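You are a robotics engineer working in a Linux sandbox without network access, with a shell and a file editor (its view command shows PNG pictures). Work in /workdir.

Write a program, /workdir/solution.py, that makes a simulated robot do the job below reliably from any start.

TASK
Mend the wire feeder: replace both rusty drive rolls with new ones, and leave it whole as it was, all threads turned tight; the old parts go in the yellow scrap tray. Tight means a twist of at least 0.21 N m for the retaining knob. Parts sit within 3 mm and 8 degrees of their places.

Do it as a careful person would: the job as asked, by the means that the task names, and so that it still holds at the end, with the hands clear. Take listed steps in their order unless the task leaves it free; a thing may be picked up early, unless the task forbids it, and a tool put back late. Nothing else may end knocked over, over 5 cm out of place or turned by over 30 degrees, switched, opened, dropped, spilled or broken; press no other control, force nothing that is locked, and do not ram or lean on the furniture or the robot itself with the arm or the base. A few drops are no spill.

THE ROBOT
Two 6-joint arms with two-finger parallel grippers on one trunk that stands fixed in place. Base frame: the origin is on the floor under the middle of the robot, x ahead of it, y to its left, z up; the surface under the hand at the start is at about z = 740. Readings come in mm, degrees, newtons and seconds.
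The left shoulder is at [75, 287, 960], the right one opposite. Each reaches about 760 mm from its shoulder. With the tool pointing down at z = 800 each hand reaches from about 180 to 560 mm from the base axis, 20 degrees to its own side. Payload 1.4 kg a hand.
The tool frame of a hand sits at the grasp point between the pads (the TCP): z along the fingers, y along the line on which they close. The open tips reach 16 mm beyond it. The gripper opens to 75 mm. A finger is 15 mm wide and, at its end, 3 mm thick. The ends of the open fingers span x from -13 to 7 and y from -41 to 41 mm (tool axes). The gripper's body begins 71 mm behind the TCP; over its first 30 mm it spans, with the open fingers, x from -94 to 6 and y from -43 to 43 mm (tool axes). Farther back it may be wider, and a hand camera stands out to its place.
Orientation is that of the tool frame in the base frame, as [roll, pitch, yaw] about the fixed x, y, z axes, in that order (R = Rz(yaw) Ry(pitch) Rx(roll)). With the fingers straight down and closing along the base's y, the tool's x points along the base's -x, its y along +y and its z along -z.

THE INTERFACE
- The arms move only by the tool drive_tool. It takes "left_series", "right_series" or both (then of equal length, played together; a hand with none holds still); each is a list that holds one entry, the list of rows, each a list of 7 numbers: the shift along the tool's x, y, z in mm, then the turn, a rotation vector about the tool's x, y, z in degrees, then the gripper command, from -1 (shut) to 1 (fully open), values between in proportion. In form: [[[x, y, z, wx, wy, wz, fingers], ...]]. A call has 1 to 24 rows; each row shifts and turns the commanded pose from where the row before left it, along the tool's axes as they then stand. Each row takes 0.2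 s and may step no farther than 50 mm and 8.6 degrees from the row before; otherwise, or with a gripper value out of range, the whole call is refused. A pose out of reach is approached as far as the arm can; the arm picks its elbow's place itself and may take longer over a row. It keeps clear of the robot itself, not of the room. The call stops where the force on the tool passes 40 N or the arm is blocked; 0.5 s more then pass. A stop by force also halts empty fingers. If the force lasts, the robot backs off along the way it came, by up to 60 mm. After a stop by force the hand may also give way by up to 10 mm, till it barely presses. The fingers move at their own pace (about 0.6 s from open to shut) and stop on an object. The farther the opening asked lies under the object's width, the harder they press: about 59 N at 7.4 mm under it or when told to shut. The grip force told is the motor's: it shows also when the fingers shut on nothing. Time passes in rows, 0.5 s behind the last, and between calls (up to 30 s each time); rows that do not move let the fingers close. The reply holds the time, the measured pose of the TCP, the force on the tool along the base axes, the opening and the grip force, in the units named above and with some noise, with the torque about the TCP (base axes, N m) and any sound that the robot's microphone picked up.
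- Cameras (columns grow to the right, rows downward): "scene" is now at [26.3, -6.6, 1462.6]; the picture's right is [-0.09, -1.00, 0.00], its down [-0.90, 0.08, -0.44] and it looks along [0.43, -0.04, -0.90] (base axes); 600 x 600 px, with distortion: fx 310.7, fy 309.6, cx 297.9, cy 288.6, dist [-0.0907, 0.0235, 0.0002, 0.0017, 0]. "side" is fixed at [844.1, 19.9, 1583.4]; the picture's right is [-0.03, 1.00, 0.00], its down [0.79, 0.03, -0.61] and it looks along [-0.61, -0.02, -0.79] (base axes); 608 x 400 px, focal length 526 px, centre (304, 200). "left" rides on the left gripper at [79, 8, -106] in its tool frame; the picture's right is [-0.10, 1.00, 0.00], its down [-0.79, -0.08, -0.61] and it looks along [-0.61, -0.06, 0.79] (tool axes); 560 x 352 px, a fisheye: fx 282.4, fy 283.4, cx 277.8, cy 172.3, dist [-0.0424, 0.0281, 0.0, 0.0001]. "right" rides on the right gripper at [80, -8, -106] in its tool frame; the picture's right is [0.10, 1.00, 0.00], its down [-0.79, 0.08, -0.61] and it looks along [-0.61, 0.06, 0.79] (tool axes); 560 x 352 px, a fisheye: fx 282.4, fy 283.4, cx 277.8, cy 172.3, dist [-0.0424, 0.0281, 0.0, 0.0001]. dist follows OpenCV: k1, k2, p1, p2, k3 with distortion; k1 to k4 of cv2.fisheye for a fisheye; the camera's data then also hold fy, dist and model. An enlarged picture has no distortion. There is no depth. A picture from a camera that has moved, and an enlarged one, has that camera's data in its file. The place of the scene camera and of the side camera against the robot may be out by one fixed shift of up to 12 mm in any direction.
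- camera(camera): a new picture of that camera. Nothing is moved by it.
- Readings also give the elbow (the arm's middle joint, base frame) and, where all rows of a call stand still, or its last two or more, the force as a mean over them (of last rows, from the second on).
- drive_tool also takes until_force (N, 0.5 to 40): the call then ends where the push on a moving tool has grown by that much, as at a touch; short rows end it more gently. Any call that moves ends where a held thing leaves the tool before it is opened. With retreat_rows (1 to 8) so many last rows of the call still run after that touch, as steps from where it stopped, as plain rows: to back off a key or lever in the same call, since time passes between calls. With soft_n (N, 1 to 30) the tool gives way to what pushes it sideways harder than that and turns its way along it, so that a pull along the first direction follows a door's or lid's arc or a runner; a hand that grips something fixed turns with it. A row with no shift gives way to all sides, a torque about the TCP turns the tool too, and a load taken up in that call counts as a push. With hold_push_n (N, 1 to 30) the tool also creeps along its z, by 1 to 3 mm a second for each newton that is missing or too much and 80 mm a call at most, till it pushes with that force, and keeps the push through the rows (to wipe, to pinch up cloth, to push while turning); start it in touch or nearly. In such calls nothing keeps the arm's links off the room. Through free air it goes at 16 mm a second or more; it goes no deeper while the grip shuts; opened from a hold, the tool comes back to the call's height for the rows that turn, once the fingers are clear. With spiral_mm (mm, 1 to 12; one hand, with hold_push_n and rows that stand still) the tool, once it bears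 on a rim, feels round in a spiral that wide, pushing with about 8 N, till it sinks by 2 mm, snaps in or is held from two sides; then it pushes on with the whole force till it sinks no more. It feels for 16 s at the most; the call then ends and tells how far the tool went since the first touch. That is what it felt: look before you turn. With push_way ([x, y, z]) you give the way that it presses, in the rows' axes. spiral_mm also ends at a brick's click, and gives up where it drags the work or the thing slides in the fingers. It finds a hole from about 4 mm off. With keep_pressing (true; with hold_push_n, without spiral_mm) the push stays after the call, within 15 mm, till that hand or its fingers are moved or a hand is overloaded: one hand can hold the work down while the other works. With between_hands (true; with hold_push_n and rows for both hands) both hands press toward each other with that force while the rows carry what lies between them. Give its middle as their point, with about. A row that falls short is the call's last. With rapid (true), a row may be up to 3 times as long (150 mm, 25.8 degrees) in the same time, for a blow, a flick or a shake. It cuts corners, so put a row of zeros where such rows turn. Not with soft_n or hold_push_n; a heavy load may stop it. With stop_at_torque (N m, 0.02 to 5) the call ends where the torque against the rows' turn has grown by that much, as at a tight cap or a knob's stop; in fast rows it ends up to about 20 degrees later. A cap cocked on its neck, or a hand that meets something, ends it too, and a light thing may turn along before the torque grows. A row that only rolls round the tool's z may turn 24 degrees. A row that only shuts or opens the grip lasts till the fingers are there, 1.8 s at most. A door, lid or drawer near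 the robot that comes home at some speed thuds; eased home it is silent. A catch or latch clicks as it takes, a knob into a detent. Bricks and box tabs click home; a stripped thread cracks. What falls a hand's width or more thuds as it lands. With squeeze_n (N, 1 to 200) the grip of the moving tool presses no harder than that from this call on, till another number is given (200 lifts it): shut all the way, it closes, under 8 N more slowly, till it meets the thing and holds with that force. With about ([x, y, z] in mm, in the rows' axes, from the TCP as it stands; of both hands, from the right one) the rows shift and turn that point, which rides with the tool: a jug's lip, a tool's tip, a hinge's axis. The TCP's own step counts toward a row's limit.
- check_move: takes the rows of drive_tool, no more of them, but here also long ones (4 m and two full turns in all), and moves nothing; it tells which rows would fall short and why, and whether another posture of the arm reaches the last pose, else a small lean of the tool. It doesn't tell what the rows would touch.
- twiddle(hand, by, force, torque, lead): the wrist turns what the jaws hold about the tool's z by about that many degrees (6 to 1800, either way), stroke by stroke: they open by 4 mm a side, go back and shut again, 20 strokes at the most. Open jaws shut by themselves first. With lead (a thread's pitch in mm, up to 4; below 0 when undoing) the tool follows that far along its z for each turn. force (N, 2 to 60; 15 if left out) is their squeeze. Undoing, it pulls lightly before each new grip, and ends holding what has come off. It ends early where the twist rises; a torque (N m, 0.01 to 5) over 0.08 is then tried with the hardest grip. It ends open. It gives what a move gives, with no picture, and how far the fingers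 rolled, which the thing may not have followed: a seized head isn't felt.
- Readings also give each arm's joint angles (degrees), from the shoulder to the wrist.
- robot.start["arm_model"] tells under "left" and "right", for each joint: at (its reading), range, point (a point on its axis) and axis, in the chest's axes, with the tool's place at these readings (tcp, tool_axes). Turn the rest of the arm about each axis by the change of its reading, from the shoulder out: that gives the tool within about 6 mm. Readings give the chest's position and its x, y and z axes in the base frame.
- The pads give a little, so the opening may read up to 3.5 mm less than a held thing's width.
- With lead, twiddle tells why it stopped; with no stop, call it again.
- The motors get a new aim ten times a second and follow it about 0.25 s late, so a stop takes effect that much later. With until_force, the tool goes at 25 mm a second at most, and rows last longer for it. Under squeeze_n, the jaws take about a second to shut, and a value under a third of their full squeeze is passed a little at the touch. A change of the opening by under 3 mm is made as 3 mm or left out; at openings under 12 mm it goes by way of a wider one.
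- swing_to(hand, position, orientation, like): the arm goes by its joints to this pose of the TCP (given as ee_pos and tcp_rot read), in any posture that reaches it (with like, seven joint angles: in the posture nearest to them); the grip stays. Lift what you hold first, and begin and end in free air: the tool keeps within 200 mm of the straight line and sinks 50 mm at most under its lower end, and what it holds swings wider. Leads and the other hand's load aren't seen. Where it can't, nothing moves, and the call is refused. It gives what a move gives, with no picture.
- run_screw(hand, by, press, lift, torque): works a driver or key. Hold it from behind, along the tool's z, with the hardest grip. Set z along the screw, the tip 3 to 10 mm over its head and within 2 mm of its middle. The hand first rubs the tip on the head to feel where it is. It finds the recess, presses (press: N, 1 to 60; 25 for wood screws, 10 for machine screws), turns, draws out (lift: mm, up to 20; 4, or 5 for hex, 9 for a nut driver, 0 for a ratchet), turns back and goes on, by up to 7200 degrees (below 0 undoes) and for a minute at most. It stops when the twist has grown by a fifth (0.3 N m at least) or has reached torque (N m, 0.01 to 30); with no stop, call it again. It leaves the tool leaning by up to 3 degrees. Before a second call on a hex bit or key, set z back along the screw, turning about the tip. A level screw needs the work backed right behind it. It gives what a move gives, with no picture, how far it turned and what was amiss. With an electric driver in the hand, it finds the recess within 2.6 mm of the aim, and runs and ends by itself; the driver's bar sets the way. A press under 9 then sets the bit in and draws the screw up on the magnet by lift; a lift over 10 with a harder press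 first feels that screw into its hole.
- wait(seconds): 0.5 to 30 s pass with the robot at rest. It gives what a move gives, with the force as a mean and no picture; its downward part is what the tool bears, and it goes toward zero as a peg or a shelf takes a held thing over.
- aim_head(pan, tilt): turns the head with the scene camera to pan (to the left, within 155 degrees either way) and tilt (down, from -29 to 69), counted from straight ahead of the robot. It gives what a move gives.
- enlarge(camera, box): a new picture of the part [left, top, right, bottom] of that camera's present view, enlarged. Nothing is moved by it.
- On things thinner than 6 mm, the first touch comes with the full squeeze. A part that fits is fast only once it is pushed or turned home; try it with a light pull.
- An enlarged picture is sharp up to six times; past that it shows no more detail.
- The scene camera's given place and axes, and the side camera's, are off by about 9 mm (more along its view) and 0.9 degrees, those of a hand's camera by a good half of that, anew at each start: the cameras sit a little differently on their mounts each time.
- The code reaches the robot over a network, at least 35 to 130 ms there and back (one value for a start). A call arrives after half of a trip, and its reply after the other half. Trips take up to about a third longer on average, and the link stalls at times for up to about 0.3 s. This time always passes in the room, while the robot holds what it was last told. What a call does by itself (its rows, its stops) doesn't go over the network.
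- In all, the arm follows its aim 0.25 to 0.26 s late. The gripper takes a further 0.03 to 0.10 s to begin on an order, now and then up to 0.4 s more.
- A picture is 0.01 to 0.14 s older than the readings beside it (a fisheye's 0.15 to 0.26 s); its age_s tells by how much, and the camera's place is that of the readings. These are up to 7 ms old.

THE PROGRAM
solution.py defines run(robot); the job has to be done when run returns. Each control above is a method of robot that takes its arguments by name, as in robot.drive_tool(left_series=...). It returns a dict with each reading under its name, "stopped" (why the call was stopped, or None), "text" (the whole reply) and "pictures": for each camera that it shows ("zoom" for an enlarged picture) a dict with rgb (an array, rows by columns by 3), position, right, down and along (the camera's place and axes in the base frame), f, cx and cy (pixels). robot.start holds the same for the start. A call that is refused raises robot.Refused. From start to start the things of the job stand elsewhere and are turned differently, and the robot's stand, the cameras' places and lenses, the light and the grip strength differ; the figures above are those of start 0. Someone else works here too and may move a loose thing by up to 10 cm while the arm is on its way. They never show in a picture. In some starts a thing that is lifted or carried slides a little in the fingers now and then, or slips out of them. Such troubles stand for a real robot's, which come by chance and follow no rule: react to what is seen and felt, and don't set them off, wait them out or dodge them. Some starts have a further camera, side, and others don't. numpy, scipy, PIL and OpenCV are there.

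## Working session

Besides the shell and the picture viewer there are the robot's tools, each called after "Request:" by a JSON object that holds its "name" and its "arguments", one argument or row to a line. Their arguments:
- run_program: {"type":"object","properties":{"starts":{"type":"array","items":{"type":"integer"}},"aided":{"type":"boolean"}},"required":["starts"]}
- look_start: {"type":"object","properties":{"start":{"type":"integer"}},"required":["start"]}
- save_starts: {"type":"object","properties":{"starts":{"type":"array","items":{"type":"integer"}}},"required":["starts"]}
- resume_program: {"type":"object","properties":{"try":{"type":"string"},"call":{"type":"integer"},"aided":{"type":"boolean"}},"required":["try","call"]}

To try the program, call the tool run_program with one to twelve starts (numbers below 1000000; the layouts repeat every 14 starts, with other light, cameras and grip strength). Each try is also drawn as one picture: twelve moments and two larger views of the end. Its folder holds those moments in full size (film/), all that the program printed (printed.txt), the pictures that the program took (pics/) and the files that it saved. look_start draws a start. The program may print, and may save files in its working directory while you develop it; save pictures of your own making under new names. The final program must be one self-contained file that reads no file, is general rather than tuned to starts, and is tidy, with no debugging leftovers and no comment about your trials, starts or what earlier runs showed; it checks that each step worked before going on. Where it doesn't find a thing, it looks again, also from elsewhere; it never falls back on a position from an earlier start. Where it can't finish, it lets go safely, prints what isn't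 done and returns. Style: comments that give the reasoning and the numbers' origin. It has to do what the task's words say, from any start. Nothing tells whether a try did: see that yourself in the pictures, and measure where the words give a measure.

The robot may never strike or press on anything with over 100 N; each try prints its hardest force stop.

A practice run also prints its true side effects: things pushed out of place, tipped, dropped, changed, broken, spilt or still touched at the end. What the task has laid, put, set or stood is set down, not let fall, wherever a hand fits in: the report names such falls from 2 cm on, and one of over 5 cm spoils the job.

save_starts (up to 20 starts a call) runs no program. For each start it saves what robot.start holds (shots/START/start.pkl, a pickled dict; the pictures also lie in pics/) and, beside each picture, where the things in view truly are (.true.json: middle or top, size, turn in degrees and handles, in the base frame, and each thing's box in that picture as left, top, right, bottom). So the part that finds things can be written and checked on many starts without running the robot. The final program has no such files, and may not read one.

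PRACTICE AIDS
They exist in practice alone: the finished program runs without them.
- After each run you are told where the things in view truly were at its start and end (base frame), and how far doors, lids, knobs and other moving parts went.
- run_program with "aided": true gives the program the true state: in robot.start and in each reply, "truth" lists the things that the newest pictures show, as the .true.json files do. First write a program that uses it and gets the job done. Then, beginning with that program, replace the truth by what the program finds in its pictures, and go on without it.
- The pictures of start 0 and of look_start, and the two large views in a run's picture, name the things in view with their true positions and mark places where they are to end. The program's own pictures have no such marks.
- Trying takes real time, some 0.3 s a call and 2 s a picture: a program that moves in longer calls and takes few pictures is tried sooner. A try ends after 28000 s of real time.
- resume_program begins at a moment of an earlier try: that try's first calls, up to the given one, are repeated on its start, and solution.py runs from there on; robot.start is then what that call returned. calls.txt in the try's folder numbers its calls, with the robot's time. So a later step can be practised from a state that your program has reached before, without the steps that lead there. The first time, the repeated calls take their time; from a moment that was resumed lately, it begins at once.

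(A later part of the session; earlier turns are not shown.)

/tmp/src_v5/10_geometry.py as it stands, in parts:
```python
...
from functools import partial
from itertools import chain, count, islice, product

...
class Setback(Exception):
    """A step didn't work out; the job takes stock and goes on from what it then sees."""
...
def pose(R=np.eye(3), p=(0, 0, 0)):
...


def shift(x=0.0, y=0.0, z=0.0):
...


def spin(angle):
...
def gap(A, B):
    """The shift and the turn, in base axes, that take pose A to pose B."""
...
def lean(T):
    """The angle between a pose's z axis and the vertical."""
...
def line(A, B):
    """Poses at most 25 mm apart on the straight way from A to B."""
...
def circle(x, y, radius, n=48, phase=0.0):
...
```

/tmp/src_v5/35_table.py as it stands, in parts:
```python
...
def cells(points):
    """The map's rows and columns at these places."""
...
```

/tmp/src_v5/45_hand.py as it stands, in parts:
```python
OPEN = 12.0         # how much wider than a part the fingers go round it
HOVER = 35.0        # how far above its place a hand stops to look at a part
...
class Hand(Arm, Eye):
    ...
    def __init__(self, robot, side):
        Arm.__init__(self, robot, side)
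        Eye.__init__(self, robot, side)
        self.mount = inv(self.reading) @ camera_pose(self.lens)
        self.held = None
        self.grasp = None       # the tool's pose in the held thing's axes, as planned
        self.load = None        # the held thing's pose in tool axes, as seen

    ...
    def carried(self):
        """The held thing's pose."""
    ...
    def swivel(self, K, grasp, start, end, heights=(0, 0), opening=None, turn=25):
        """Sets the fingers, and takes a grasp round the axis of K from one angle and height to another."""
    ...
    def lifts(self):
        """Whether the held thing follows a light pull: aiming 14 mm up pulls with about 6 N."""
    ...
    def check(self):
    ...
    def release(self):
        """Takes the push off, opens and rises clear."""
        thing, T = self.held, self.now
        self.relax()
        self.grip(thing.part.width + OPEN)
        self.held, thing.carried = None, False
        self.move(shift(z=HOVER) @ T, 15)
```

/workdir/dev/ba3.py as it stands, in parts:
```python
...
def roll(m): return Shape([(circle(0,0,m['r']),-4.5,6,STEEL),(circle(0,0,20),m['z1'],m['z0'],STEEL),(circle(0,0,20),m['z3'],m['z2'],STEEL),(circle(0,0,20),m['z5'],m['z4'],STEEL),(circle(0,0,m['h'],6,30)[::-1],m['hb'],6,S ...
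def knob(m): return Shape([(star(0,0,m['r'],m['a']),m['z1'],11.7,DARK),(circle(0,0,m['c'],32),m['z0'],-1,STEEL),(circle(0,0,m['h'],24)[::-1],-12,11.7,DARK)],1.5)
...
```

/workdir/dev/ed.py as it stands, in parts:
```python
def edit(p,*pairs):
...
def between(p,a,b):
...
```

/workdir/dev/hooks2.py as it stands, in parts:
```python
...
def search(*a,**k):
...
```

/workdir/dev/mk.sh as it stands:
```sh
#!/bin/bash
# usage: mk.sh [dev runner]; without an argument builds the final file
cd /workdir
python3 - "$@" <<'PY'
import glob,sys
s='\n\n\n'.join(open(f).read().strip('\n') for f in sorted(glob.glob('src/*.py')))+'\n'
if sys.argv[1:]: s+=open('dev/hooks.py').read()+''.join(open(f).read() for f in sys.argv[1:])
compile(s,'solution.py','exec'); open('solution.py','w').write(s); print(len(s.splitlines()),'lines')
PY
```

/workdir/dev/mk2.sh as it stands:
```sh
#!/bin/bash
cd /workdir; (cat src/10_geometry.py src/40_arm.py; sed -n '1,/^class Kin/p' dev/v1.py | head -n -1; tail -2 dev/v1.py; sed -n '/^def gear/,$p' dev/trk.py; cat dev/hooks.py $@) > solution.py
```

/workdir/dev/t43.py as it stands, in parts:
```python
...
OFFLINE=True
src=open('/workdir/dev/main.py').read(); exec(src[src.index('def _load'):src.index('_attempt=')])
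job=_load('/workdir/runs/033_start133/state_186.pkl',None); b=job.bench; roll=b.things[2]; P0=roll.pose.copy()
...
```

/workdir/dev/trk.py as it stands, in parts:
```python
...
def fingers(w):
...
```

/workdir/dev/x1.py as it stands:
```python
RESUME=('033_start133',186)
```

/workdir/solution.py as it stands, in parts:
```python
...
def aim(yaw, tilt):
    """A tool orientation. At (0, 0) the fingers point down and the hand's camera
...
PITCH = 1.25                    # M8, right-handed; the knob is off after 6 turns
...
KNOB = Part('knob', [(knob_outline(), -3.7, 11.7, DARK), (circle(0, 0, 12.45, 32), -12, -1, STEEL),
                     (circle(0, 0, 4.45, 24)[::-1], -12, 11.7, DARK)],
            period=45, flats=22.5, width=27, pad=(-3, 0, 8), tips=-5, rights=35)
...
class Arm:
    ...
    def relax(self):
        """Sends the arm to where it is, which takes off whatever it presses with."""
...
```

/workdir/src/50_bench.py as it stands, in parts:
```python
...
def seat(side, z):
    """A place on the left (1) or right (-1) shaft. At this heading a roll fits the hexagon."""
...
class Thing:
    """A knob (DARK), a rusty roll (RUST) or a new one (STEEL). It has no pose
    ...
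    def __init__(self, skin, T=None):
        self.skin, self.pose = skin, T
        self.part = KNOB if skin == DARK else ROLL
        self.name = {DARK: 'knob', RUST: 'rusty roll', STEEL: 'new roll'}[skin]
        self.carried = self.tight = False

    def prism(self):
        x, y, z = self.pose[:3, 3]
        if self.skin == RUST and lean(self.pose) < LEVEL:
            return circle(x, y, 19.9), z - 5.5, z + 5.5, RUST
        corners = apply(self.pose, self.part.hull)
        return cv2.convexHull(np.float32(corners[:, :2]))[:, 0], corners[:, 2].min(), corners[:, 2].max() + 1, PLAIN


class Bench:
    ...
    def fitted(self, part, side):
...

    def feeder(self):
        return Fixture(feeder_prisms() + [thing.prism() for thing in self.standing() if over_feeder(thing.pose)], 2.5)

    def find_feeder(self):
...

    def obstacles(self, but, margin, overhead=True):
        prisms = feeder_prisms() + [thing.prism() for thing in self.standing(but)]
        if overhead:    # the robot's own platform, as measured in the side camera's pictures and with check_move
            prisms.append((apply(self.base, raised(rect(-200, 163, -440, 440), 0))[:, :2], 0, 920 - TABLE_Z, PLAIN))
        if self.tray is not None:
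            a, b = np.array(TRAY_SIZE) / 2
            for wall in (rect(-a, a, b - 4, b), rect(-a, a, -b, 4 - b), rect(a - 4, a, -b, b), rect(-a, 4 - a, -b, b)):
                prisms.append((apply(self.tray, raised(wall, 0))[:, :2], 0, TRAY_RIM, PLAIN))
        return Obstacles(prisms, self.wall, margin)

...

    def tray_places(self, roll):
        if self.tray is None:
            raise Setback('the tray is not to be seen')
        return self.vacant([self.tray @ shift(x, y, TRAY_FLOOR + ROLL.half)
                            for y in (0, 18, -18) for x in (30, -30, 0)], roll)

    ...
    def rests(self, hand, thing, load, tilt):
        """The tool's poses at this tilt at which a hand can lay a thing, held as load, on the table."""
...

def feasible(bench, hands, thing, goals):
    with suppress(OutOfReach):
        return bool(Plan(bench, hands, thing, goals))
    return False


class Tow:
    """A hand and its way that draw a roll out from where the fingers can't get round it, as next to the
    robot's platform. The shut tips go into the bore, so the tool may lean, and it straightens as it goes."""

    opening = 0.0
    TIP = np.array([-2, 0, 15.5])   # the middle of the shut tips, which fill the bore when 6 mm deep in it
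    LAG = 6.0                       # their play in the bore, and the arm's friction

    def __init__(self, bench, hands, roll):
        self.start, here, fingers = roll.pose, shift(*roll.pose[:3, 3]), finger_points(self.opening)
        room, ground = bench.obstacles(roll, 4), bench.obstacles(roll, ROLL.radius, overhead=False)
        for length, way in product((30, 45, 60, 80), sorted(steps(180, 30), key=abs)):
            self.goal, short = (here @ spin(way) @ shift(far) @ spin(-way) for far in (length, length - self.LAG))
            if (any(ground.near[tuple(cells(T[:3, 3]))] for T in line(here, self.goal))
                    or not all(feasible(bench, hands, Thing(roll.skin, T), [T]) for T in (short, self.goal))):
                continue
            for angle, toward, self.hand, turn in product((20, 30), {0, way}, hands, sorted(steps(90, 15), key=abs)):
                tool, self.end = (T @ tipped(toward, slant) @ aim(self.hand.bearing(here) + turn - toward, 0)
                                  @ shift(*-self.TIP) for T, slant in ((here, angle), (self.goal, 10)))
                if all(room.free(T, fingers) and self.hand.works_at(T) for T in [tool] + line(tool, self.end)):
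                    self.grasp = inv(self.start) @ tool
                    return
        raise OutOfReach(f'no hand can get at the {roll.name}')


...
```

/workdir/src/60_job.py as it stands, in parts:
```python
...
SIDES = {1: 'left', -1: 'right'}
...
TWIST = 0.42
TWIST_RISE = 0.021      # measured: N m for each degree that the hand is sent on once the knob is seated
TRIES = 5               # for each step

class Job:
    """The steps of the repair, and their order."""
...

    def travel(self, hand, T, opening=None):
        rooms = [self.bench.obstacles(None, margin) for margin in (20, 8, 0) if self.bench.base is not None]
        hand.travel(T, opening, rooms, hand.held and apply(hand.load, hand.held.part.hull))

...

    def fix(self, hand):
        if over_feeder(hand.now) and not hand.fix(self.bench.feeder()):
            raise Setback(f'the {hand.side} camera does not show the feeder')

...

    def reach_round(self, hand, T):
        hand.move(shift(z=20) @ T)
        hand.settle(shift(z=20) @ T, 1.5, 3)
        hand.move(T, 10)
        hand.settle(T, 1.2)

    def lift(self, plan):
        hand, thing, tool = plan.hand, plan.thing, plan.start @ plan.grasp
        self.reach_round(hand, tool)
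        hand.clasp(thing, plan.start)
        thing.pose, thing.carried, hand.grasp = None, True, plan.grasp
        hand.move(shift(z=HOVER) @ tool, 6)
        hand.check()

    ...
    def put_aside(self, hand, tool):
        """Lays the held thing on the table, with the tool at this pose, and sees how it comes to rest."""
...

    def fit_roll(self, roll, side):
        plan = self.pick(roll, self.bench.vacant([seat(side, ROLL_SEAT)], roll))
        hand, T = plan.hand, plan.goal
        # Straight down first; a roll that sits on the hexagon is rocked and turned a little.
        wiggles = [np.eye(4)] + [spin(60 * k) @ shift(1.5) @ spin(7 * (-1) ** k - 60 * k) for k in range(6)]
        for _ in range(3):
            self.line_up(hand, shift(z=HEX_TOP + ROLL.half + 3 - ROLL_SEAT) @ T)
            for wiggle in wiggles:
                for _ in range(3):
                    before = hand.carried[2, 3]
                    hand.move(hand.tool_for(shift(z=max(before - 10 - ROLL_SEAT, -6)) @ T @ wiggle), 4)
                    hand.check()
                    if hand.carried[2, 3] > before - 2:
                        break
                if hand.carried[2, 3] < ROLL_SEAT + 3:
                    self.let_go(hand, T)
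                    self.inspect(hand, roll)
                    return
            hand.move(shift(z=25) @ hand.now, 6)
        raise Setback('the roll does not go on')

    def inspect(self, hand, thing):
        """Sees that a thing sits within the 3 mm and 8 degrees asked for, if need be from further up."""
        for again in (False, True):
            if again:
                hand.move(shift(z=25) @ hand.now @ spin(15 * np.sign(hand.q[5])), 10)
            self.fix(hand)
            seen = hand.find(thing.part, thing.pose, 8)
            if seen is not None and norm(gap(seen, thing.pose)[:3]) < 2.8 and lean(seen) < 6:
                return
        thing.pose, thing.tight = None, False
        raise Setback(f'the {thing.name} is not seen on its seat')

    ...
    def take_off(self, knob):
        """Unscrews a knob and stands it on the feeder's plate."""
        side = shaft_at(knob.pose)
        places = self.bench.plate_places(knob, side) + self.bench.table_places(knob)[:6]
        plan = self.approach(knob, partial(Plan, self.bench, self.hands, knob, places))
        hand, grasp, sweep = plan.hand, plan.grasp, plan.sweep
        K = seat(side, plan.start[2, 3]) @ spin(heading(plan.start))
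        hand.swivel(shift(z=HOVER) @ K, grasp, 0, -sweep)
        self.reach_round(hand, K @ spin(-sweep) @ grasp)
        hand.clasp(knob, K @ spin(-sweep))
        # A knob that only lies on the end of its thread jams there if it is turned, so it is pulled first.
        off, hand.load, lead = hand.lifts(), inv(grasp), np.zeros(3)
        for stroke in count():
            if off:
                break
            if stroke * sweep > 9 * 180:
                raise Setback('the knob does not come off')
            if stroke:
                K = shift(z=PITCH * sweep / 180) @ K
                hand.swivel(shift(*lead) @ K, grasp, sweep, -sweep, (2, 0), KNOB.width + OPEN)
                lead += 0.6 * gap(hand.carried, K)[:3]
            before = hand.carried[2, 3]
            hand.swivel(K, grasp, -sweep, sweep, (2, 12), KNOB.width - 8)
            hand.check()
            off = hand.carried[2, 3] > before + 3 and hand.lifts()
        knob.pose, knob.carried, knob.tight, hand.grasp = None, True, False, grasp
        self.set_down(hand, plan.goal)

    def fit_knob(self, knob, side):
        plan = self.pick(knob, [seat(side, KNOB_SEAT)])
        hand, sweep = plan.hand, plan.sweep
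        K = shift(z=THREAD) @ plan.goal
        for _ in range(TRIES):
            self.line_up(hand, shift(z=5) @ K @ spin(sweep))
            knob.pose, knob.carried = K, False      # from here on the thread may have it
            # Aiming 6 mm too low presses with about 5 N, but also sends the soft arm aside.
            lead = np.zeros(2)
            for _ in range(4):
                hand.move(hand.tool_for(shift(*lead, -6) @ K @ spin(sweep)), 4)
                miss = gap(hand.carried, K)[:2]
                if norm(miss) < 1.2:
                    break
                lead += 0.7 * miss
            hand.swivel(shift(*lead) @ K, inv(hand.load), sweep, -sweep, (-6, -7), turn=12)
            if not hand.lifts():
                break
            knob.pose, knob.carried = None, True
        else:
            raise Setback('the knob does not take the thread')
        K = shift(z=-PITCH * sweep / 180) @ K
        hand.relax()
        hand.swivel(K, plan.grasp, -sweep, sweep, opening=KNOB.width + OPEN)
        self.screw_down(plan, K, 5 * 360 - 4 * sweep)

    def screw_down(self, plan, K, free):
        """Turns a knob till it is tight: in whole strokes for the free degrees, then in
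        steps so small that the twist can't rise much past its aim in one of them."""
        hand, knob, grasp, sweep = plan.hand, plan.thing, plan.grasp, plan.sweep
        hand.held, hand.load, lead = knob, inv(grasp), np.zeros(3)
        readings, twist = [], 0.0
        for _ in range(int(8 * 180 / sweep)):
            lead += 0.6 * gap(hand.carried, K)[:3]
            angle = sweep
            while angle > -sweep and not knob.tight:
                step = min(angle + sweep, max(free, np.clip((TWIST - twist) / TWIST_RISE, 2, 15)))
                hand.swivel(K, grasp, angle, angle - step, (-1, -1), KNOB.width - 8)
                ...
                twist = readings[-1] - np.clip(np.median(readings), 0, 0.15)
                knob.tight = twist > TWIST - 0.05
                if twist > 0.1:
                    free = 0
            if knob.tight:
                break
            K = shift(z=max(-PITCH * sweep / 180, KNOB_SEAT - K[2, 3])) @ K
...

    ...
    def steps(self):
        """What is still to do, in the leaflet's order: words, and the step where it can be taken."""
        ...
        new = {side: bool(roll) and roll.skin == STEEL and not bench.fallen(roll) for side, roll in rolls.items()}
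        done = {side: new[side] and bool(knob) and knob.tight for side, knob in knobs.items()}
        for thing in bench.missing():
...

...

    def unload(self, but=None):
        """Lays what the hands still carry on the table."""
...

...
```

```bash
cd /workdir && head -40 runs/036_start133/log.txt | cut -c1-250
```

```text
===== [186] finding the feeder
===== [186] fitting the right new roll
[186 0s]  __init__ new roll left m4 sweep90 from [-121.    61.7   17.2] yaw-90 t20 to [-121.    61.7   17.2] yaw-90 t20
[186 0s]  __init__ new roll left m4 sweep90 from [-118.    62.2   17.8] yaw-90 t10 to [-118.    62.2   17.8] yaw-90 t10
[186 0s]  __init__ TOW right [-140.5   97.8    6. ] h18.8 l0.0 tool [-135.1   95.8   20.5] yaw96 t20 end [-115.2   56.8   21.2] yaw95 t10
[188 347s] r travel [-136.6   94.8   55.3] yaw96 t20 miss[ 2.  1.  0.  0. -0. -0.] w0.0 (2 calls)
[189 347s] r find roll near [-141.   98.    6.] -> [-142.8   99.6    9.5] h18.7 l0.5 s84
[190 348s] r move miss[0.3 1.8 0.1] [-137.5   95.7   43.9] yaw95 t21 lag[-1.5  0.8 -4.2 -0.3  0.4 -0. ] F[-0.3 -1.7  0.3] Tz0.02 w0.0
[192 350s] r settle True [-0.5  1.3  0.7  0.2 -0.   0.1] (2 calls)
[193 352s] r move miss[-0.4  0.6 -0.4] [-136.8   97.    24.4] yaw96 t20 lag[-2.8 -2.4 -5.6 -0.7  0.5  0.2] F[-0.5  0.9  0.9] Tz0.02 w0.0
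[193 352s] r settle True [-0.4  0.6 -0.4  0.   0.1  0.1]
[194 355s] r move miss[ 2.1 -2.8 -1.5] [-117.3   59.6   22.7] yaw96 t11 lag[ 4.6 -3.2  1.  -0.3 -1.1 -0.2] F[-0.5  0.6 -0.1] Tz0.02 w0.0
[195 357s] r move miss[0.5 0.8 1. ] [-117.7   58.8   56.7] yaw96 t11 lag[ 2.   3.7  6.1  0.8 -0.4 -0.1] F[ 0.   0.  -0.7] Tz0.0 w0.0
[195 357s]  __init__ new roll right m4 sweep90 from [-118.    55.4   17.8] yaw90 t10 to [ -2.9 -35.7  88.8] yaw30 t10
[195 357s]  __init__ new roll right m4 sweep90 from [-118.    55.4   17.8] yaw90 t10 to [ -2.9 -35.7  88.8] yaw30 t10
[196 360s] r travel [-120.4   55.4   52.6] yaw90 t10 miss[ 2.  0.  0.  0. -0.  0.] w51.8
[197 360s] r find roll near [-118.   59.    6.] -> [-122.5   61.6    8.5] h29.5 l0.3 s79
!!!!! SETBACK OutOfReach('no hand can bring the new roll to its place') ['<lambda>', 'fit_roll', 'pick', 'approach', '__init__']
TRUTH drive roll [222.0, 10.0, 746.0] y179.0 t0; drive roll [345.0, -16.0, 817.0] y90.0 t0; retaining knob [310.0, 22.0, 810.0] y180.0 t0; retaining knob [312.0, -124.0, 810.0] y180.0 t0; rusty drive roll [309.0, -342.0, 750.0] y-153.0 t0; rusty driv
===== [197] taking stock
[199 369s] r travel [-162.2 -490.   218. ] yaw-50 t0 miss[-0. -1.  2. -0. -0. -0.] w51.8 (2 calls)
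[200 369s]  find_tray [ -52. -268.    0.] h-63.0 l0.0 against [ -52. -268.    0.] h-63.0 l0.0
[201 369s]  identify scene spot [ -38. -298.   10.] True rusty roll [ -37.  -291.4   10. ] h-2.8 l0.0 s63
[202 369s]  identify scene spot [ -68. -244.   10.] True rusty roll [ -66.2 -239.2   10. ] h-2.7 l0.0 s62
[203 369s]  identify scene spot [-126.   64.   10.] True new roll [-122.5   59.7    6. ] h30.4 l0.0 s59
[203 369s]  identify scene spot [  36. -310.   10.] True 
[203 369s]  survey tray [ -52. -268.    0.] h-63.0 l0.0 rusty roll [ -37.  -291.4   10. ] h-2.8 l0.0; knob [-33.6  72.8  69.7] h-90.0 l0.0; new roll [-122.5   59.7    6. ] h30.4 l0.0; rusty roll [ -66.2 -239.2   10. ] h-2.7 l0.0; knob [-34.2 -72.8  6
TRUTH drive roll [222.0, 10.0, 746.0] y179.0 t0; drive roll [345.0, -16.0, 817.0] y90.0 t0; retaining knob [310.0, 22.0, 810.0] y180.0 t0; retaining knob [312.0, -124.0, 810.0] y180.0 t0; rusty drive roll [309.0, -342.0, 750.0] y-153.0 t0; rusty driv
===== [203] fitting the right new roll
[203 369s]  __init__ new roll left m2 sweep45 from [-122.4   57.3   17.2] yaw-90 t20 to [-122.4   57.3   17.2] yaw-90 t20
[203 369s]  __init__ new roll left m2 sweep45 from [-122.4   57.3   17.2] yaw-90 t20 to [  1.2 -32.   88.2] yaw60 t20
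[203 369s]  __init__ new roll left m2 sweep45 from [-122.4   57.3   17.2] yaw-90 t20 to [  1.2 -32.   88.2] yaw60 t20
[205 381s] l travel [-123.8   57.9   53.2] yaw-90 t20 miss[ 1. -1. -1. -0. -0.  0.] w50.7 (2 calls)
[206 381s] l find roll near [-122.   60.    6.] -> [-124.5   60.7    7.7] h-91.0 l0.5 s65
[207 382s] l move miss[ 0.2 -1.2 -0.4] [-124.7   59.5   39.3] yaw-91 t21 lag[-1.4  1.5 -4.8  0.6 -0.1 -0.5] F[-0.3  0.7  0. ] Tz0.01 w50.7
[207 382s] l settle True [ 0.2 -1.2 -0.4 -0.2 -0.4  0. ]
[208 383s] l move miss[ 0.7 -2.2  0.6] [-125.2   60.5   18.4] yaw-91 t21 lag[-0.8  1.2 -3.7  0.5 -0.1  0.1] F[-1.3  2.2  1. ] Tz0.0 w50.7
[209 384s] l settle True [-0.4  0.5  0.2 -0.1 -0.1 -0.1]
[210 385s] l grip [-124.3   57.8   18.6] yaw-91 t20 lag[-0.5  1.2 -1.8  0.3  0.1 -0.1] F[ 0.6  0.1 -0.4] Tz0.0 w39.2 held [-124.7   60.7    7.6] h-91.0 l0.5
[211 388s] l move miss[-1.5  1.5  3.2] [-123.    56.8   50.7] yaw-91 t20 lag[-0.2 -1.3  7.8 -0.3 -0.2 -0.2] F[-0.3 -0.2 -1. ] Tz0.01 w39.2 held [-123.4   59.6   39.7] h-91.0 l0.1
```

```bash
cd /workdir && cat > /tmp/e4.py <<'EOF'
import sys; sys.path.insert(0,'/workdir/dev')
from ed import *
edit('src/50_bench.py',(between('src/50_bench.py','            self.goal, short','            for angle, toward'),'''            self.goal = here @ spin(way) @ shift(length) @ spin(-way)
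            around = [self.goal @ shift(*miss) for miss in circle(0, 0, self.LAG, 4)]
            if (any(ground.near[tuple(cells(T[:3, 3]))] for T in line(here, self.goal))
                    or not all(feasible(bench, hands, Thing(roll.skin, T), [T]) for T in around)):
                continue
'''),("product((30, 45, 60, 80), sorted","product((30, 45, 60, 80, 110), sorted"),
("    LAG = 6.0                       # their play in the bore, and the arm's friction","    LAG = 6.0                       # how far off the roll may end: their play in it, and the arm's friction"))
EOF
python3 /tmp/e4.py; cd dev && python3 t43.py; cd ..; echo "RESUME=('031_start122',444)" > dev/x1.py; dev/mk.sh dev/hooks2.py dev/main.py dev/x1.py; python3 dev/t40.py 031_start122 rusty 2>&1 | tail -5
```

```text
224 48 True ('left', array([ 0., 30.]), -85, 20) 0.0 1.1
212 48 False ('left', array([15., 26.]), -103, 20) 0.1 0.9
204 48 False ('right', array([22., 39.]), 64, 20) 0.1 2.3
190 48 False ('right', array([52., 30.]), -262, 30) 0.1 3.7
180 48 False ('right', array([52., 30.]), 66, 30) 0.1 3.8
224 150 True ('left', array([30.,  0.]), -54, 20) 0.1 0.1
212 150 False ('left', array([30.,  0.]), -56, 20) 0.1 0.1
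204 150 False ('left', array([30.,  0.]), -73, 20) 0.1 0.2
190 150 False ('left', array([45.,  0.]), -92, 30) 0.1 1.8
180 150 False ('left', array([60.,  0.]), -94, 30) 0.1 3.7
224 230 True ('left', array([30.,  0.]), -50, 20) 0.0 0.3
212 230 False ('left', array([30.,  0.]), -67, 20) 0.1 0.4
204 230 False ('left', array([45.,  0.]), -68, 20) 0.1 2.7
190 230 False ('left', array([60.,  0.]), -53, 30) 0.1 4.1
180 230 False ('left', array([60.,  0.]), -71, 30) 0.1 3.7
224 -60 True ('right', array([   0., -110.]), 84, 20) 0.0 5.6
212 -60 False ('right', array([ 22., -39.]), -259, 20) 0.1 2.2
204 -60 False ('left', array([30., 52.]), -97, 20) 0.1 3.6
190 -60 False None 0.1 7.5
180 -60 False ('right', array([ 52., -30.]), -269, 30) 0.1 3.5
224 -200 True ('right', array([ 15., -26.]), -255, 20) 0.1 0.8
212 -200 False ('right', array([ 39., -22.]), -236, 30) 0.1 2.3
204 -200 False ('right', array([ 39., -22.]), -266, 20) 0.1 2.2
190 -200 False ('right', array([60.,  0.]), -52, 30) 0.1 3.8
180 -200 False ('right', array([ 52., -30.]), 84, 30) 0.1 3.8
2075 lines
      T Ru [349, -232, 750] y-111 t180 | Ru [395, 66, 817] y-93 t0
===== [1317] emptying the hands
      T Ru [349, -232, 750] y-111 t180 | Ru [395, 66, 817] y-93 t0
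===== [1317] checking the work
      T Ru [349, -232, 750] y-111 t180 | Ru [395, 66, 817] y-93 t0
```

Request:
{"name": "resume_program", "arguments": {
  "try": "031_start122",
  "call": 444,
  "aided": true
}}

```text
start 122: the program ran to its end; ended at 1414 s after 373 calls; force stops 0; side effects: none; picture: runs/037_start122/film.png
truly, at the start (base frame, mm): drive roll middle [450.0, 338.0, 746.0], turned -140.0 degrees; drive roll middle [279.0, 345.0, 746.0], turned -131.0 degrees; retaining knob middle [395.0, 134.0, 835.0], turned -90.0 degrees; retaining knob middle [395.0, 66.0, 835.0], turned -90.0 degrees; rusty drive roll middle [395.0, 134.0, 817.0], turned -90.0 degrees; rusty drive roll middle [395.0, 66.0, 817.0], turned -90.0 degrees; feeder scrap top [338.0, -197.0, 744.0], turned -78.0 degrees; yellow scrap tray middle [338.0, -197.0, 755.0], turned -78.0 degrees; wire feeder leaflet middle [691.0, 195.0, 873.0], turned -94.0 degrees
truly, at the end (base frame, mm): drive roll middle [395.0, 66.0, 817.0], turned -150.0 degrees; drive roll middle [395.0, 134.0, 817.0], turned 150.0 degrees; retaining knob middle [395.0, 66.0, 835.0], turned -93.0 degrees; retaining knob middle [395.0, 134.0, 835.0], turned -92.0 degrees; rusty drive roll middle [349.0, -231.0, 750.0], turned -111.0 degrees; rusty drive roll middle [339.0, -176.0, 750.0], turned 129.0 degrees; feeder scrap top [341.0, -206.0, 744.0], turned -80.0 degrees; yellow scrap tray middle [341.0, -206.0, 755.0], turned -80.0 degrees
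   [494] STOP stopped in row 10 (right hand): the held thing left the tool; the commanded pose is now the measured one
Setback in scrapping the right rusty roll: the right hand did not get through (stopped in row 10 (right hand): the held thing left the tool; the commanded pose is now the measured one).
   [587] STOP stopped in row 4 (left hand): the held thing left the tool; the commanded pose is now the measured one
Setback in fitting the left new roll: the left hand did not get through (stopped in row 4 (left hand): the held thing left the tool; the commanded pose is now the measured one).
Both rolls are replaced and both knobs are tight.
```

```bash
cd /workdir; cat dev/t40.py; grep -e '=====' -e SETBACK -e RESCUE -e TOW runs/037_start122/log.txt | cut -c1-220
```

```text
import sys,re
# story of a run: steps, drops, rescues, true poses of knobs / rolls
def tshort(l,kind):
    return ' | '.join(m for m in re.findall(r'(?:rusty drive roll|drive roll|retaining knob) \[[^\]]*\] y[-\d.]+ t\d+',l) if kind in m).replace('.0','').replace('retaining knob','K').replace('rusty drive roll','Ru').replace('drive roll','N')
kind=sys.argv[2]
for l in open(f'/workdir/runs/{sys.argv[1]}/log.txt'):
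    l=l.rstrip()
    if l.startswith('TRUTH'): print('      T',tshort(l,kind))
    elif l.startswith('====='): print(l)
    elif l.startswith(('DROP','!!!!!')) or 'RESCUE' in l: print('   ',l[:170])
    elif 'identify' in l and ' True ' in l and kind.split()[0] in l and 'scene' not in l: print('   ',l[:170])
===== [444] finding the feeder
===== [444] picking up a fallen rusty roll
[444 0s]  __init__ RESCUE rusty roll left [-121.4    5.3   20. ] h38.3 l88.9 tool [-122.5    6.4   31. ] yaw-42 t0 tilt -0 end [-120.2  -44.    30.5] yaw-92 t29 tilt -29 lean 60
===== [469] scrapping a loose rusty roll
===== [486] scrapping the right rusty roll
!!!!! SETBACK Setback('the right hand did not get through (stopped in row 10 (right hand): the held thing left the tool; the commanded pose is now the measured one)') ['<lambda>', 'scrap', 'pick', 'lift', 'move', 'send',
===== [495] taking stock
===== [513] picking up a fallen rusty roll
[513 979s]  __init__ RESCUE rusty roll left [ -5.6 -35.   86.1] h-5.3 l0.0 tool [ -7.  -35.5  97.1] yaw17 t0 tilt -0 end [-120.1    1.5   17. ] yaw-87 t0 tilt -0 lean 0
===== [550] scrapping a loose rusty roll
===== [566] fitting the left new roll
!!!!! SETBACK Setback('the left hand did not get through (stopped in row 4 (left hand): the held thing left the tool; the commanded pose is now the measured one)') ['<lambda>', 'fit_roll', 'line_up', 'line_up', 'bring', 
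===== [588] taking stock
===== [598] fitting the left new roll
===== [624] fitting the right new roll
===== [647] fitting the left knob
===== [732] fitting the right knob
===== [813] emptying the hands
===== [813] checking the work
```

```bash
cd /workdir && echo "RESUME=('031_start118',132)" > dev/x1.py; dev/mk.sh dev/hooks2.py dev/main.py dev/x1.py; python3 dev/t40.py 031_start118 knob | head -24 | cut -c1-200
```

```text
2075 lines
===== [0] finding the feeder
      T K [445, 134, 835] y-90 t0 | K [445, 66, 835] y-90 t0
===== [29] taking the left knob off
    DROP knob row 1 of 5
    !!!!! SETBACK Setback('dropped') ['<lambda>', 'take_off', 'set_down', 'lower', 'move', 'send']
      T K [405, 172, 810] y180 t0 | K [445, 66, 835] y-90 t0
===== [64] taking stock
      T K [405, 172, 810] y180 t0 | K [445, 66, 835] y-90 t0
===== [73] taking the right knob off
    DROP knob row 4 of 12
    !!!!! SETBACK Setback('dropped') ['<lambda>', 'take_off', 'set_down', 'bring', 'go', 'travel', 'travel', 'send']
      T K [405, 172, 810] y180 t0 | K [303, -50, 754] y-62 t90
===== [104] taking stock
    [132 243s]  identify left spot [-140. -152.   10.] True knob [-141.9 -152.5   15.1] h119.9 l91.0 s30 s25 s29 s41 s37 s65 s39 s33 s31
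      T K [405, 172, 810] y180 t0 | K [303, -50, 754] y-62 t90
===== [132] picking up a fallen knob
    [132 243s]  __init__ RESCUE knob left m4 [-141.9 -152.5   15.1] h119.9 l91.0 tool [-144.6 -153.9   23.1] yaw28 t0 end tilt 0
    [172 310s]  identify left spot [-118.   42.   10.] True knob [-121.9   39.4   15. ] h14.7 l90.2 s30 s28 s27 s26 s43 s83 s44 s31 s27
      T K [405, 172, 810] y180 t0 | K [324, 140, 754] y-166 t90
===== [172] picking up a fallen knob
    [172 310s]  __init__ RESCUE knob left m4 [-121.9   39.4   15. ] h14.7 l90.2 tool [-122.6   42.3   23. ] yaw-76 t0 end tilt 0
    [207 368s]  identify left spot [-120.   42.   10.] True knob [-122.3   39.5   15. ] h15.0 l90.3 s28 s27 s35 s25 s47 s81 s60 s31 s28
      T K [405, 172, 810] y180 t0 | K [324, 140, 754] y-166 t90
===== [207] picking up a fallen knob
```

Request:
{"name": "resume_program", "arguments": {
  "try": "031_start118",
  "call": 132,
  "aided": true
}}

```text
start 118: the program ran to its end; ended at 683 s after 287 calls; force stops 0; side effects: none; picture: runs/038_start118/film.png
truly, at the start (base frame, mm): drive roll middle [323.0, 57.0, 746.0], turned 125.0 degrees; drive roll middle [548.0, 437.0, 746.0], turned 79.0 degrees; retaining knob middle [445.0, 134.0, 835.0], turned -90.0 degrees; retaining knob middle [445.0, 66.0, 835.0], turned -90.0 degrees; rusty drive roll middle [445.0, 134.0, 817.0], turned -90.0 degrees; rusty drive roll middle [445.0, 66.0, 817.0], turned -90.0 degrees; feeder scrap top [397.0, -158.0, 744.0], turned -103.0 degrees; yellow scrap tray middle [397.0, -158.0, 755.0], turned -103.0 degrees; wire feeder leaflet middle [695.0, 190.0, 873.0], turned -89.0 degrees
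truly, at the end (base frame, mm): drive roll middle [445.0, 66.0, 817.0], turned 90.0 degrees; drive roll middle [445.0, 134.0, 817.0], turned 30.0 degrees; retaining knob middle [445.0, 134.0, 835.0], turned -94.0 degrees; retaining knob middle [445.0, 66.0, 835.0], turned 90.0 degrees; rusty drive roll middle [384.0, -122.0, 750.0], turned -132.0 degrees; rusty drive roll middle [392.0, -188.0, 750.0], turned -132.0 degrees; feeder scrap top [397.0, -159.0, 744.0], turned -103.0 degrees
   [197] STOP stopped in row 12 (left hand): the held thing left the tool; the commanded pose is now the measured one
   [197] SOUND thud
Setback in fitting the left new roll: the left hand did not get through (stopped in row 12 (left hand): the held thing left the tool; the commanded pose is now the measured one).
Both rolls are replaced and both knobs are tight.
```

```bash
cd /workdir; python3 dev/t40.py 038_start118 knob | cut -c1-200
```

```text
===== [132] finding the feeder
===== [132] picking up a fallen knob
    [132 0s]  __init__ RESCUE knob left [-141.9 -152.5   15.1] h119.9 l91.0 tool [-136.5 -149.7   21.1] yaw-152 t25 tilt 25 end [-120.8   38.7   26.6] yaw-121 t31 tilt -31 le
      T K [405, 172, 810] y180 t0 | K [327, 139, 752] y-9 t0
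===== [153] scrapping the left rusty roll
      T K [405, 172, 810] y180 t0 | K [327, 139, 752] y-9 t0
===== [168] scrapping the right rusty roll
      T K [405, 172, 810] y180 t0 | K [327, 139, 752] y-9 t0
===== [187] fitting the left new roll
    !!!!! SETBACK Setback('the left hand did not get through (stopped in row 12 (left hand): the held thing left the tool; the commanded pose is now the measured one)') ['<la
      T K [405, 172, 810] y180 t0 | K [327, 139, 752] y-9 t0
===== [198] taking stock
      T K [405, 172, 810] y180 t0 | K [327, 139, 752] y-9 t0
===== [208] fitting the left new roll
      T K [405, 172, 810] y180 t0 | K [327, 139, 752] y-9 t0
===== [232] fitting the right new roll
      T K [405, 172, 810] y180 t0 | K [327, 139, 752] y-9 t0
===== [251] fitting the left knob
      T K [445, 134, 835] y-94 t0 | K [327, 139, 752] y-9 t0
===== [334] fitting the right knob
      T K [445, 134, 835] y-94 t0 | K [445, 66, 835] y90 t0
===== [415] emptying the hands
      T K [445, 134, 835] y-94 t0 | K [445, 66, 835] y90 t0
===== [415] checking the work
      T K [445, 134, 835] y-94 t0 | K [445, 66, 835] y90 t0
```

```bash
cd /workdir; echo "RESUME=('031_start124',353)" > dev/x1.py; dev/mk.sh dev/hooks2.py dev/main.py dev/x1.py; grep -n -B7 -A1 'SETBACK' runs/038_start118/log.txt | cut -c1-220; sed -n '195,199p' runs/038_start118/calls.txt | cut -c1-200
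```

```text
2075 lines
73-[190 356s] l find roll near [ 99. 335.   6.] -> [ 98.9 340.8   7.3] h48.9 l0.6 s89
74-[191 357s] l move miss[0.7 1.5 4.8] [ 96.  336.7  34.2] yaw49 t10 lag[-2.7  3.1 -2.2  0.2  0.5  0.7] F[1.1 1.2 0.1] Tz-0.02 w50.9
75-[193 359s] l settle True [-0.6  0.6  0.7  0.2 -0.1  0.1] (2 calls)
76-[194 360s] l move miss[-0.5  0.7 -0.8] [ 97.2 337.5  19.9] yaw49 t11 lag[-3.9  0.3 -7.9 -0.2  1.2  0.3] F[-1.7 -0.2  1.4] Tz-0.02 w50.9
77-[194 360s] l settle True [-0.5  0.7 -0.8 -0.1  0.5  0.2]
78-[195 362s] l grip [ 96.5 336.9  18.9] yaw49 t10 lag[-3.2  0.9 -6.9 -0.2  1.   0.4] F[-0.5 -0.4  1.1] Tz0.01 w39.4 held [ 98.2 340.2   6.3] h48.9 l0.7
79-[196 364s] l move miss[1.7 1.5 6. ] [ 95.  336.6  48. ] yaw49 t10 lag[ 4.1  3.1 13.1  0.5 -1.5  0.1] F[ 3.1  1.4 -0.5] Tz-0.02 w39.4 held [ 96.4 339.8  35.4] h49.3 l1.5
80:!!!!! SETBACK Setback('the left hand did not get through (stopped in row 12 (left hand): the held thing left the tool; the commanded pose is now the measured one)') ['<lambda>', 'fit_roll', 'line_up', 'line_up', 'brin
81-TRUTH drive roll [323.0, 57.0, 746.0] y125.0 t0; drive roll [502.0, 406.0, 746.0] y78.0 t0; retaining knob [405.0, 172.0, 810.0] y180.0 t0; retaining knob [327.0, 139.0, 752.0] y-9.0 t0; rusty drive roll [384.0, -122.
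195 361.5 s drive_tool
196 364.0 s drive_tool
197 366.9 s drive_tool
198 367.7 s swing_to
199 368.7 s drive_tool
```

Request:
{"name": "resume_program", "arguments": {
  "try": "031_start124",
  "call": 353,
  "aided": true
}}

```text
start 124: the program ran to its end; ended at 710 s after 109 calls; force stops 0; side effects: none; picture: runs/039_start124/film.png
truly, at the start (base frame, mm): drive roll middle [363.0, 211.0, 746.0], turned 42.0 degrees; drive roll middle [492.0, 155.0, 746.0], turned -58.0 degrees; retaining knob middle [445.0, 34.0, 835.0], turned -90.0 degrees; retaining knob middle [445.0, -34.0, 835.0], turned -90.0 degrees; rusty drive roll middle [445.0, 34.0, 817.0], turned -90.0 degrees; rusty drive roll middle [445.0, -34.0, 817.0], turned -90.0 degrees; feeder scrap top [424.0, -306.0, 744.0], turned -65.0 degrees; yellow scrap tray middle [424.0, -306.0, 755.0], turned -65.0 degrees
truly, at the end (base frame, mm): drive roll middle [445.0, 34.0, 817.0], turned 30.0 degrees; drive roll middle [445.0, -34.0, 817.0], turned -150.0 degrees; retaining knob middle [445.0, 34.0, 835.0], turned -64.0 degrees; retaining knob middle [445.0, -34.0, 835.0], turned 87.0 degrees; rusty drive roll middle [441.0, -333.0, 750.0], turned -96.0 degrees; rusty drive roll middle [414.0, -279.0, 750.0], turned -96.0 degrees; feeder scrap top [424.0, -306.0, 744.0], turned -65.0 degrees; yellow scrap tray middle [424.0, -306.0, 755.0], turned -65.0 degrees
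Both rolls are replaced and both knobs are tight.
```

```bash
cd /workdir; d=$(ls runs | tail -1); echo $d; python3 dev/t40.py $d knob | cut -c1-200
```

```text
039_start124
===== [353] finding the feeder
===== [353] taking the right knob off
      T K [445, 34, 835] y-64 t0 | K [412, -73, 810] y0 t0
===== [371] fitting the right knob
      T K [445, 34, 835] y-64 t0 | K [445, -34, 835] y87 t0
===== [457] emptying the hands
      T K [445, 34, 835] y-64 t0 | K [445, -34, 835] y87 t0
===== [457] checking the work
      T K [445, 34, 835] y-64 t0 | K [445, -34, 835] y87 t0
```

```bash
cd /workdir && python3 - <<'EOF'
import re,glob
for d in sorted(glob.glob('runs/033_*')+glob.glob('runs/03[6-9]_*')):
    L=open(d+'/log.txt').read().split('=====')
    for s in L:
        h=s.split('\n')[0]
        if 'fitting' in h and 'knob' in h:
            P=[(float(m[2]),int(m[1])) for m in (re.search(r'play.* yaw(-?\d+) .*Tz(-?[\d.]+) w2',l) for l in s.split('\n')) if m]
            import numpy as np
            print(d[5:],h[-11:],'median',np.median([p[0] for p in P]),'last',P[-7:])
EOF
awk 'length>120{print FILENAME": "FNR}' src/*.py; python3 -m pyflakes --version 2>/dev/null
```

```text
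033_start126 e left knob median 0.04 last [(0.02, -52), (0.04, -67), (0.04, -82), (0.02, -97), (0.28, -111), (0.4, 62), (0.64, 60)]
033_start126  right knob median 0.05 last [(0.07, -7), (0.09, -22), (0.05, -37), (0.09, -52), (0.42, -65), (0.26, 112), (0.63, 104)]
033_start127 e left knob median 0.05 last [(0.06, -37), (0.06, -52), (0.04, -67), (0.05, -82), (0.04, -97), (0.21, -111), (0.53, 58)]
033_start127  right knob median 0.04 last [(0.07, 8), (0.07, -7), (0.11, -22), (0.04, -37), (0.06, -52), (0.34, -66), (0.42, 109)]
033_start128 e left knob median 0.03 last [(0.07, -7), (0.02, -22), (0.03, -37), (0.05, -52), (0.03, -67), (0.3, 9), (0.54, 4)]
033_start128  right knob median 0.05 last [(0.04, 38), (0.06, 23), (0.05, 8), (0.06, -7), (0.02, -22), (0.17, 54), (0.66, 42)]
033_start133 e left knob median 0.04 last [(0.03, -97), (0.08, -112), (0.05, -127), (0.11, -142), (0.41, -155), (0.31, 22), (0.62, 17)]
033_start134 e left knob median 0.04 last [(0.04, -67), (0.03, -82), (0.03, -97), (0.04, -112), (0.03, 53), (0.27, 39), (0.61, 32)]
033_start134  right knob median 0.05 last [(0.01, -7), (0.05, -22), (0.03, -37), (0.1, -52), (0.32, -65), (0.37, 108), (0.56, 105)]
033_start135 e left knob median 0.04 last [(0.07, -7), (0.02, -22), (0.03, -37), (0.1, -52), (0.03, -67), (0.18, -81), (0.52, -93)]
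033_start135  right knob median 0.03 last [(0.05, -37), (0.02, -52), (0.04, -67), (0.03, -82), (0.04, -97), (0.3, -111), (0.42, 63)]
036_start133 e left knob median 0.04 last [(0.04, -97), (0.03, -112), (0.02, -127), (0.07, -142), (0.39, -155), (0.33, 21), (0.56, 16)]
036_start133  right knob median 0.05 last [(0.06, -7), (0.08, -22), (0.07, -37), (0.07, -52), (0.33, -66), (0.4, 108), (0.55, 106)]
037_start122 e left knob median 0.05 last [(0.06, -52), (0.03, -67), (0.06, -82), (0.05, -97), (0.4, -110), (0.37, 66), (0.63, 63)]
037_start122  right knob median 0.05 last [(0.03, -37), (0.06, -52), (0.0, -68), (0.02, -82), (0.05, -98), (0.31, -111), (0.6, 63)]
038_start118 e left knob median 0.04 last [(0.05, -37), (0.03, -52), (0.05, -67), (0.05, -82), (0.01, -97), (0.26, -111), (0.5, 61)]
038_start118  right knob median 0.05 last [(0.07, -37), (0.01, -52), (0.02, -67), (0.04, -82), (0.03, -97), (0.38, -111), (0.48, 66)]
039_start124  right knob median 0.05 last [(0.04, 8), (0.04, -7), (0.08, -22), (0.04, -37), (0.09, -52), (0.28, -65), (0.49, 106)]
```

```bash
cd /workdir && cat > /tmp/e5.py <<'EOF'
import sys; sys.path.insert(0,'/workdir/dev')
from ed import *
J='src/60_job.py'
edit(J,
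("    def reach_round(self, hand, T):\n","    def reach_round(self, hand, T):\n        \"\"\"Brings the fingers down to T, lined up before they get to the thing.\"\"\"\n"),
("    def lift(self, plan):\n","    def lift(self, plan):\n        \"\"\"Takes hold of a loose thing and draws it up slowly, so that it slides off a shaft without jamming.\"\"\"\n"),
("    def fit_roll(self, roll, side):\n","    def fit_roll(self, roll, side):\n        \"\"\"Slides a new roll down the hexagon till it stands on its seat.\"\"\"\n"),
("    def fit_knob(self, knob, side):\n","    def fit_knob(self, knob, side):\n        \"\"\"Starts a knob on its stud, feels by a pull that the thread has it, and screws it down.\"\"\"\n"),
("    def fix(self, hand):\n","    def fix(self, hand):\n        \"\"\"Has a hand that is over the feeder find its true pose.\"\"\"\n"),
("    def travel(self, hand, T, opening=None):\n","    def travel(self, hand, T, opening=None):\n        \"\"\"Takes a hand to T with as wide a berth round everything as there is room for.\"\"\"\n"),
(between(J,"        for stroke in count():","        knob.pose, knob.carried, knob.tight, hand.grasp"),'''        turned = 0
        while not off:
            if turned > 9 * 360:
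                raise Setback('the knob does not come off')
            if turned:
                K = shift(z=PITCH * sweep / 180) @ K
                hand.swivel(shift(*lead) @ K, grasp, sweep, -sweep, (2, 0), KNOB.width + OPEN)
                lead += 0.6 * gap(hand.carried, K)[:3]      # the soft arm rests a little off its aim
            # Each stroke aims ever higher; only a knob that has left the thread follows.
            before = hand.carried[2, 3]
            hand.swivel(K, grasp, -sweep, sweep, (2, 12), KNOB.width - 8)
            hand.check()
            turned += 2 * sweep
            off = hand.carried[2, 3] > before + 3 and hand.lifts()
'''),
("knob.pose, knob.carried, knob.tight, hand.grasp = None, True, False, grasp","knob.pose, knob.carried, knob.twist, hand.grasp = None, True, 0.0, grasp"),
("thing.pose, thing.tight = None, False","thing.pose, thing.twist = None, 0.0"),
("                knob.tight = twist > TWIST - 0.05\n","                if twist > TWIST - 0.05:\n                    knob.twist = twist\n"),
("while angle > -sweep and not knob.tight:","while angle > -sweep and not knob.twist:"),
("            if knob.tight:\n","            if knob.twist:\n"),
("bool(knob) and knob.tight for","bool(knob) and knob.twist > 0 for"),
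(between(J,"    def unload(self, but=None):",None),'''    def unload(self):
        """Lays what the hands still carry on the table."""
        for hand in self.hands:
            if hand.held:
                tool = next(self.bench.rests(hand, hand.held, hand.load, 10), None)
                if tool is None:
                    raise Setback(f'there is no place to lay the {hand.held.name}')
                self.put_aside(hand, tool)

    def attempt(self, words, step):
        """Takes a step, and returns whether it worked."""
        try:
            step()
            return True
        except (Setback, self.robot.Refused) as setback:
            print(f'Setback in {words}: {setback}.')
            return False

    def mend(self):
        """Takes the first step that can be taken, till none is left; after a setback it takes stock."""
        while True:
            words, step = next(((w, s) for w, s in self.steps() if s and self.tries[w] < TRIES), (None, None))
            if step is None:
                return
            self.tries[words] += 1
            # A thing stays in the hand only if this step is about it, and it is held from above.
            if any(hand.held and (hand.held is not step.args[0] or lean(hand.grasp) < 145) for hand in self.hands):
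                step = self.unload
            if not self.attempt(words, step):
                self.attempt('taking stock', self.take_stock)


def run(robot):
    """Does the job, leaves the hands empty and clear, and says how it stands."""
    job = Job(robot)
    if any(job.attempt('finding the feeder', job.prepare) for _ in range(3)):
        for _ in range(2):      # the last look may turn up more to do
            job.mend()
            job.attempt('emptying the hands', job.unload)
            job.attempt('checking the work', job.take_stock)
            if not any(job.steps()):
                break
    left = [words for words, _ in job.steps()]
    if left:
        print('Not done: ' + '; '.join(left) + '.')
    else:
        twists = ' and '.join(f'{job.bench.fitted(KNOB, side).twist:.2f}' for side in SIDES)
        print(f'Both rolls are replaced, and the knobs are tightened with {twists} N m.')
'''),
("TRIES = 5               # for each step","TRIES = 6               # for each step"))
edit('src/50_bench.py',("        self.carried = self.tight = False\n","        self.carried = False\n        self.twist = 0.0        # with which a knob has been tightened\n"),
("    def prism(self):\n","    def prism(self):\n        \"\"\"The room that it takes up; a rusty roll's outline also helps to find the feeder.\"\"\"\n"),
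("    def feeder(self):\n","    def feeder(self):\n        \"\"\"The feeder's shape with the parts that are now on it.\"\"\"\n"),
("    def obstacles(self, but, margin, overhead=True):\n","    def obstacles(self, but, margin, overhead=True):\n        \"\"\"All that is in a hand's way, but for one thing.\"\"\"\n"),
("    def tray_places(self, roll):\n","    def tray_places(self, roll):\n        \"\"\"Free places in the tray, far enough from its walls for the open fingers.\"\"\"\n"),
("def feasible(bench, hands, thing, goals):\n","def feasible(bench, hands, thing, goals):\n    \"\"\"Whether there is such a plan.\"\"\"\n"))
edit('src/10_geometry.py',("chain, count, islice","chain, islice"))
edit('src/45_hand.py',("OPEN = 12.0  ","# ---------------------------------------------------------------- the hands\n\nOPEN = 12.0  "))
EOF
python3 /tmp/e5.py && grep -n "tight" src/*.py dev/hooks*.py dev/main.py dev/drop*.py | cut -c1-170; dev/mk.sh; python3 - <<'EOF'
import ast,re,collections
s=open('/workdir/solution.py').read(); t=ast.parse(s)
defs=[n.name for n in ast.walk(t) if isinstance(n,(ast.FunctionDef,ast.ClassDef))]
defs+=[x.id for n in t.body if isinstance(n,ast.Assign) for x in ast.walk(n.targets[0]) if isinstance(x,ast.Name)]
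defs+=[a.name for n in t.body if isinstance(n,ast.ImportFrom) for a in n.names]
use=collections.Counter([n.id for n in ast.walk(t) if isinstance(n,ast.Name) and isinstance(n.ctx,ast.Load)]+[n.attr for n in ast.walk(t) if isinstance(n,ast.Attribute) and isinstance(n.ctx,ast.Load)])
print('unused',[d for d in defs if not use[d]])
print('attrs never read',{n.attr for n in ast.walk(t) if isinstance(n,ast.Attribute) and isinstance(n.ctx,ast.Store) and not use[n.attr]})
print('long',[i+1 for i,l in enumerate(s.splitlines()) if len(l)>120])
print(re.findall(r'.*(?:open\(|pickle|truth|trial|debug).*',s))
EOF
```

```text
src/10_geometry.py:1:"""Mends the wire feeder: knobs off, rusty rolls into the scrap tray, new rolls on, knobs tight.
src/50_bench.py:40:        self.twist = 0.0        # with which a knob has been tightened
src/60_job.py:302:        """Turns a knob till it is tight: in whole strokes for the free degrees, then in
src/60_job.py:327:            raise Setback('the knob does not get tight')
src/60_job.py:457:        print(f'Both rolls are replaced, and the knobs are tightened with {twists} N m.')
1925 lines
unused ['run']
attrs never read set()
long []
[]
```

```bash
cd /workdir && python3 - <<'EOF'
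import sys; sys.path.insert(0,'/workdir/dev')
from ed import *
edit('src/45_hand.py',("        thing, T = self.held, self.now\n        self.relax()\n","        thing, T = self.held, self.now\n        with suppress(Setback):\n            self.relax()\n"),
("        self.grasp = None       # the tool's pose","        self.grasp = aim(0, 0)  # the tool's pose"))
EOF
dev/mk.sh; rm -rf /tmp/src_v6; cp -r src /tmp/src_v6; md5sum solution.py
```

```text
1926 lines
29bff2860468f7a2232e976098227bb8  solution.py
```

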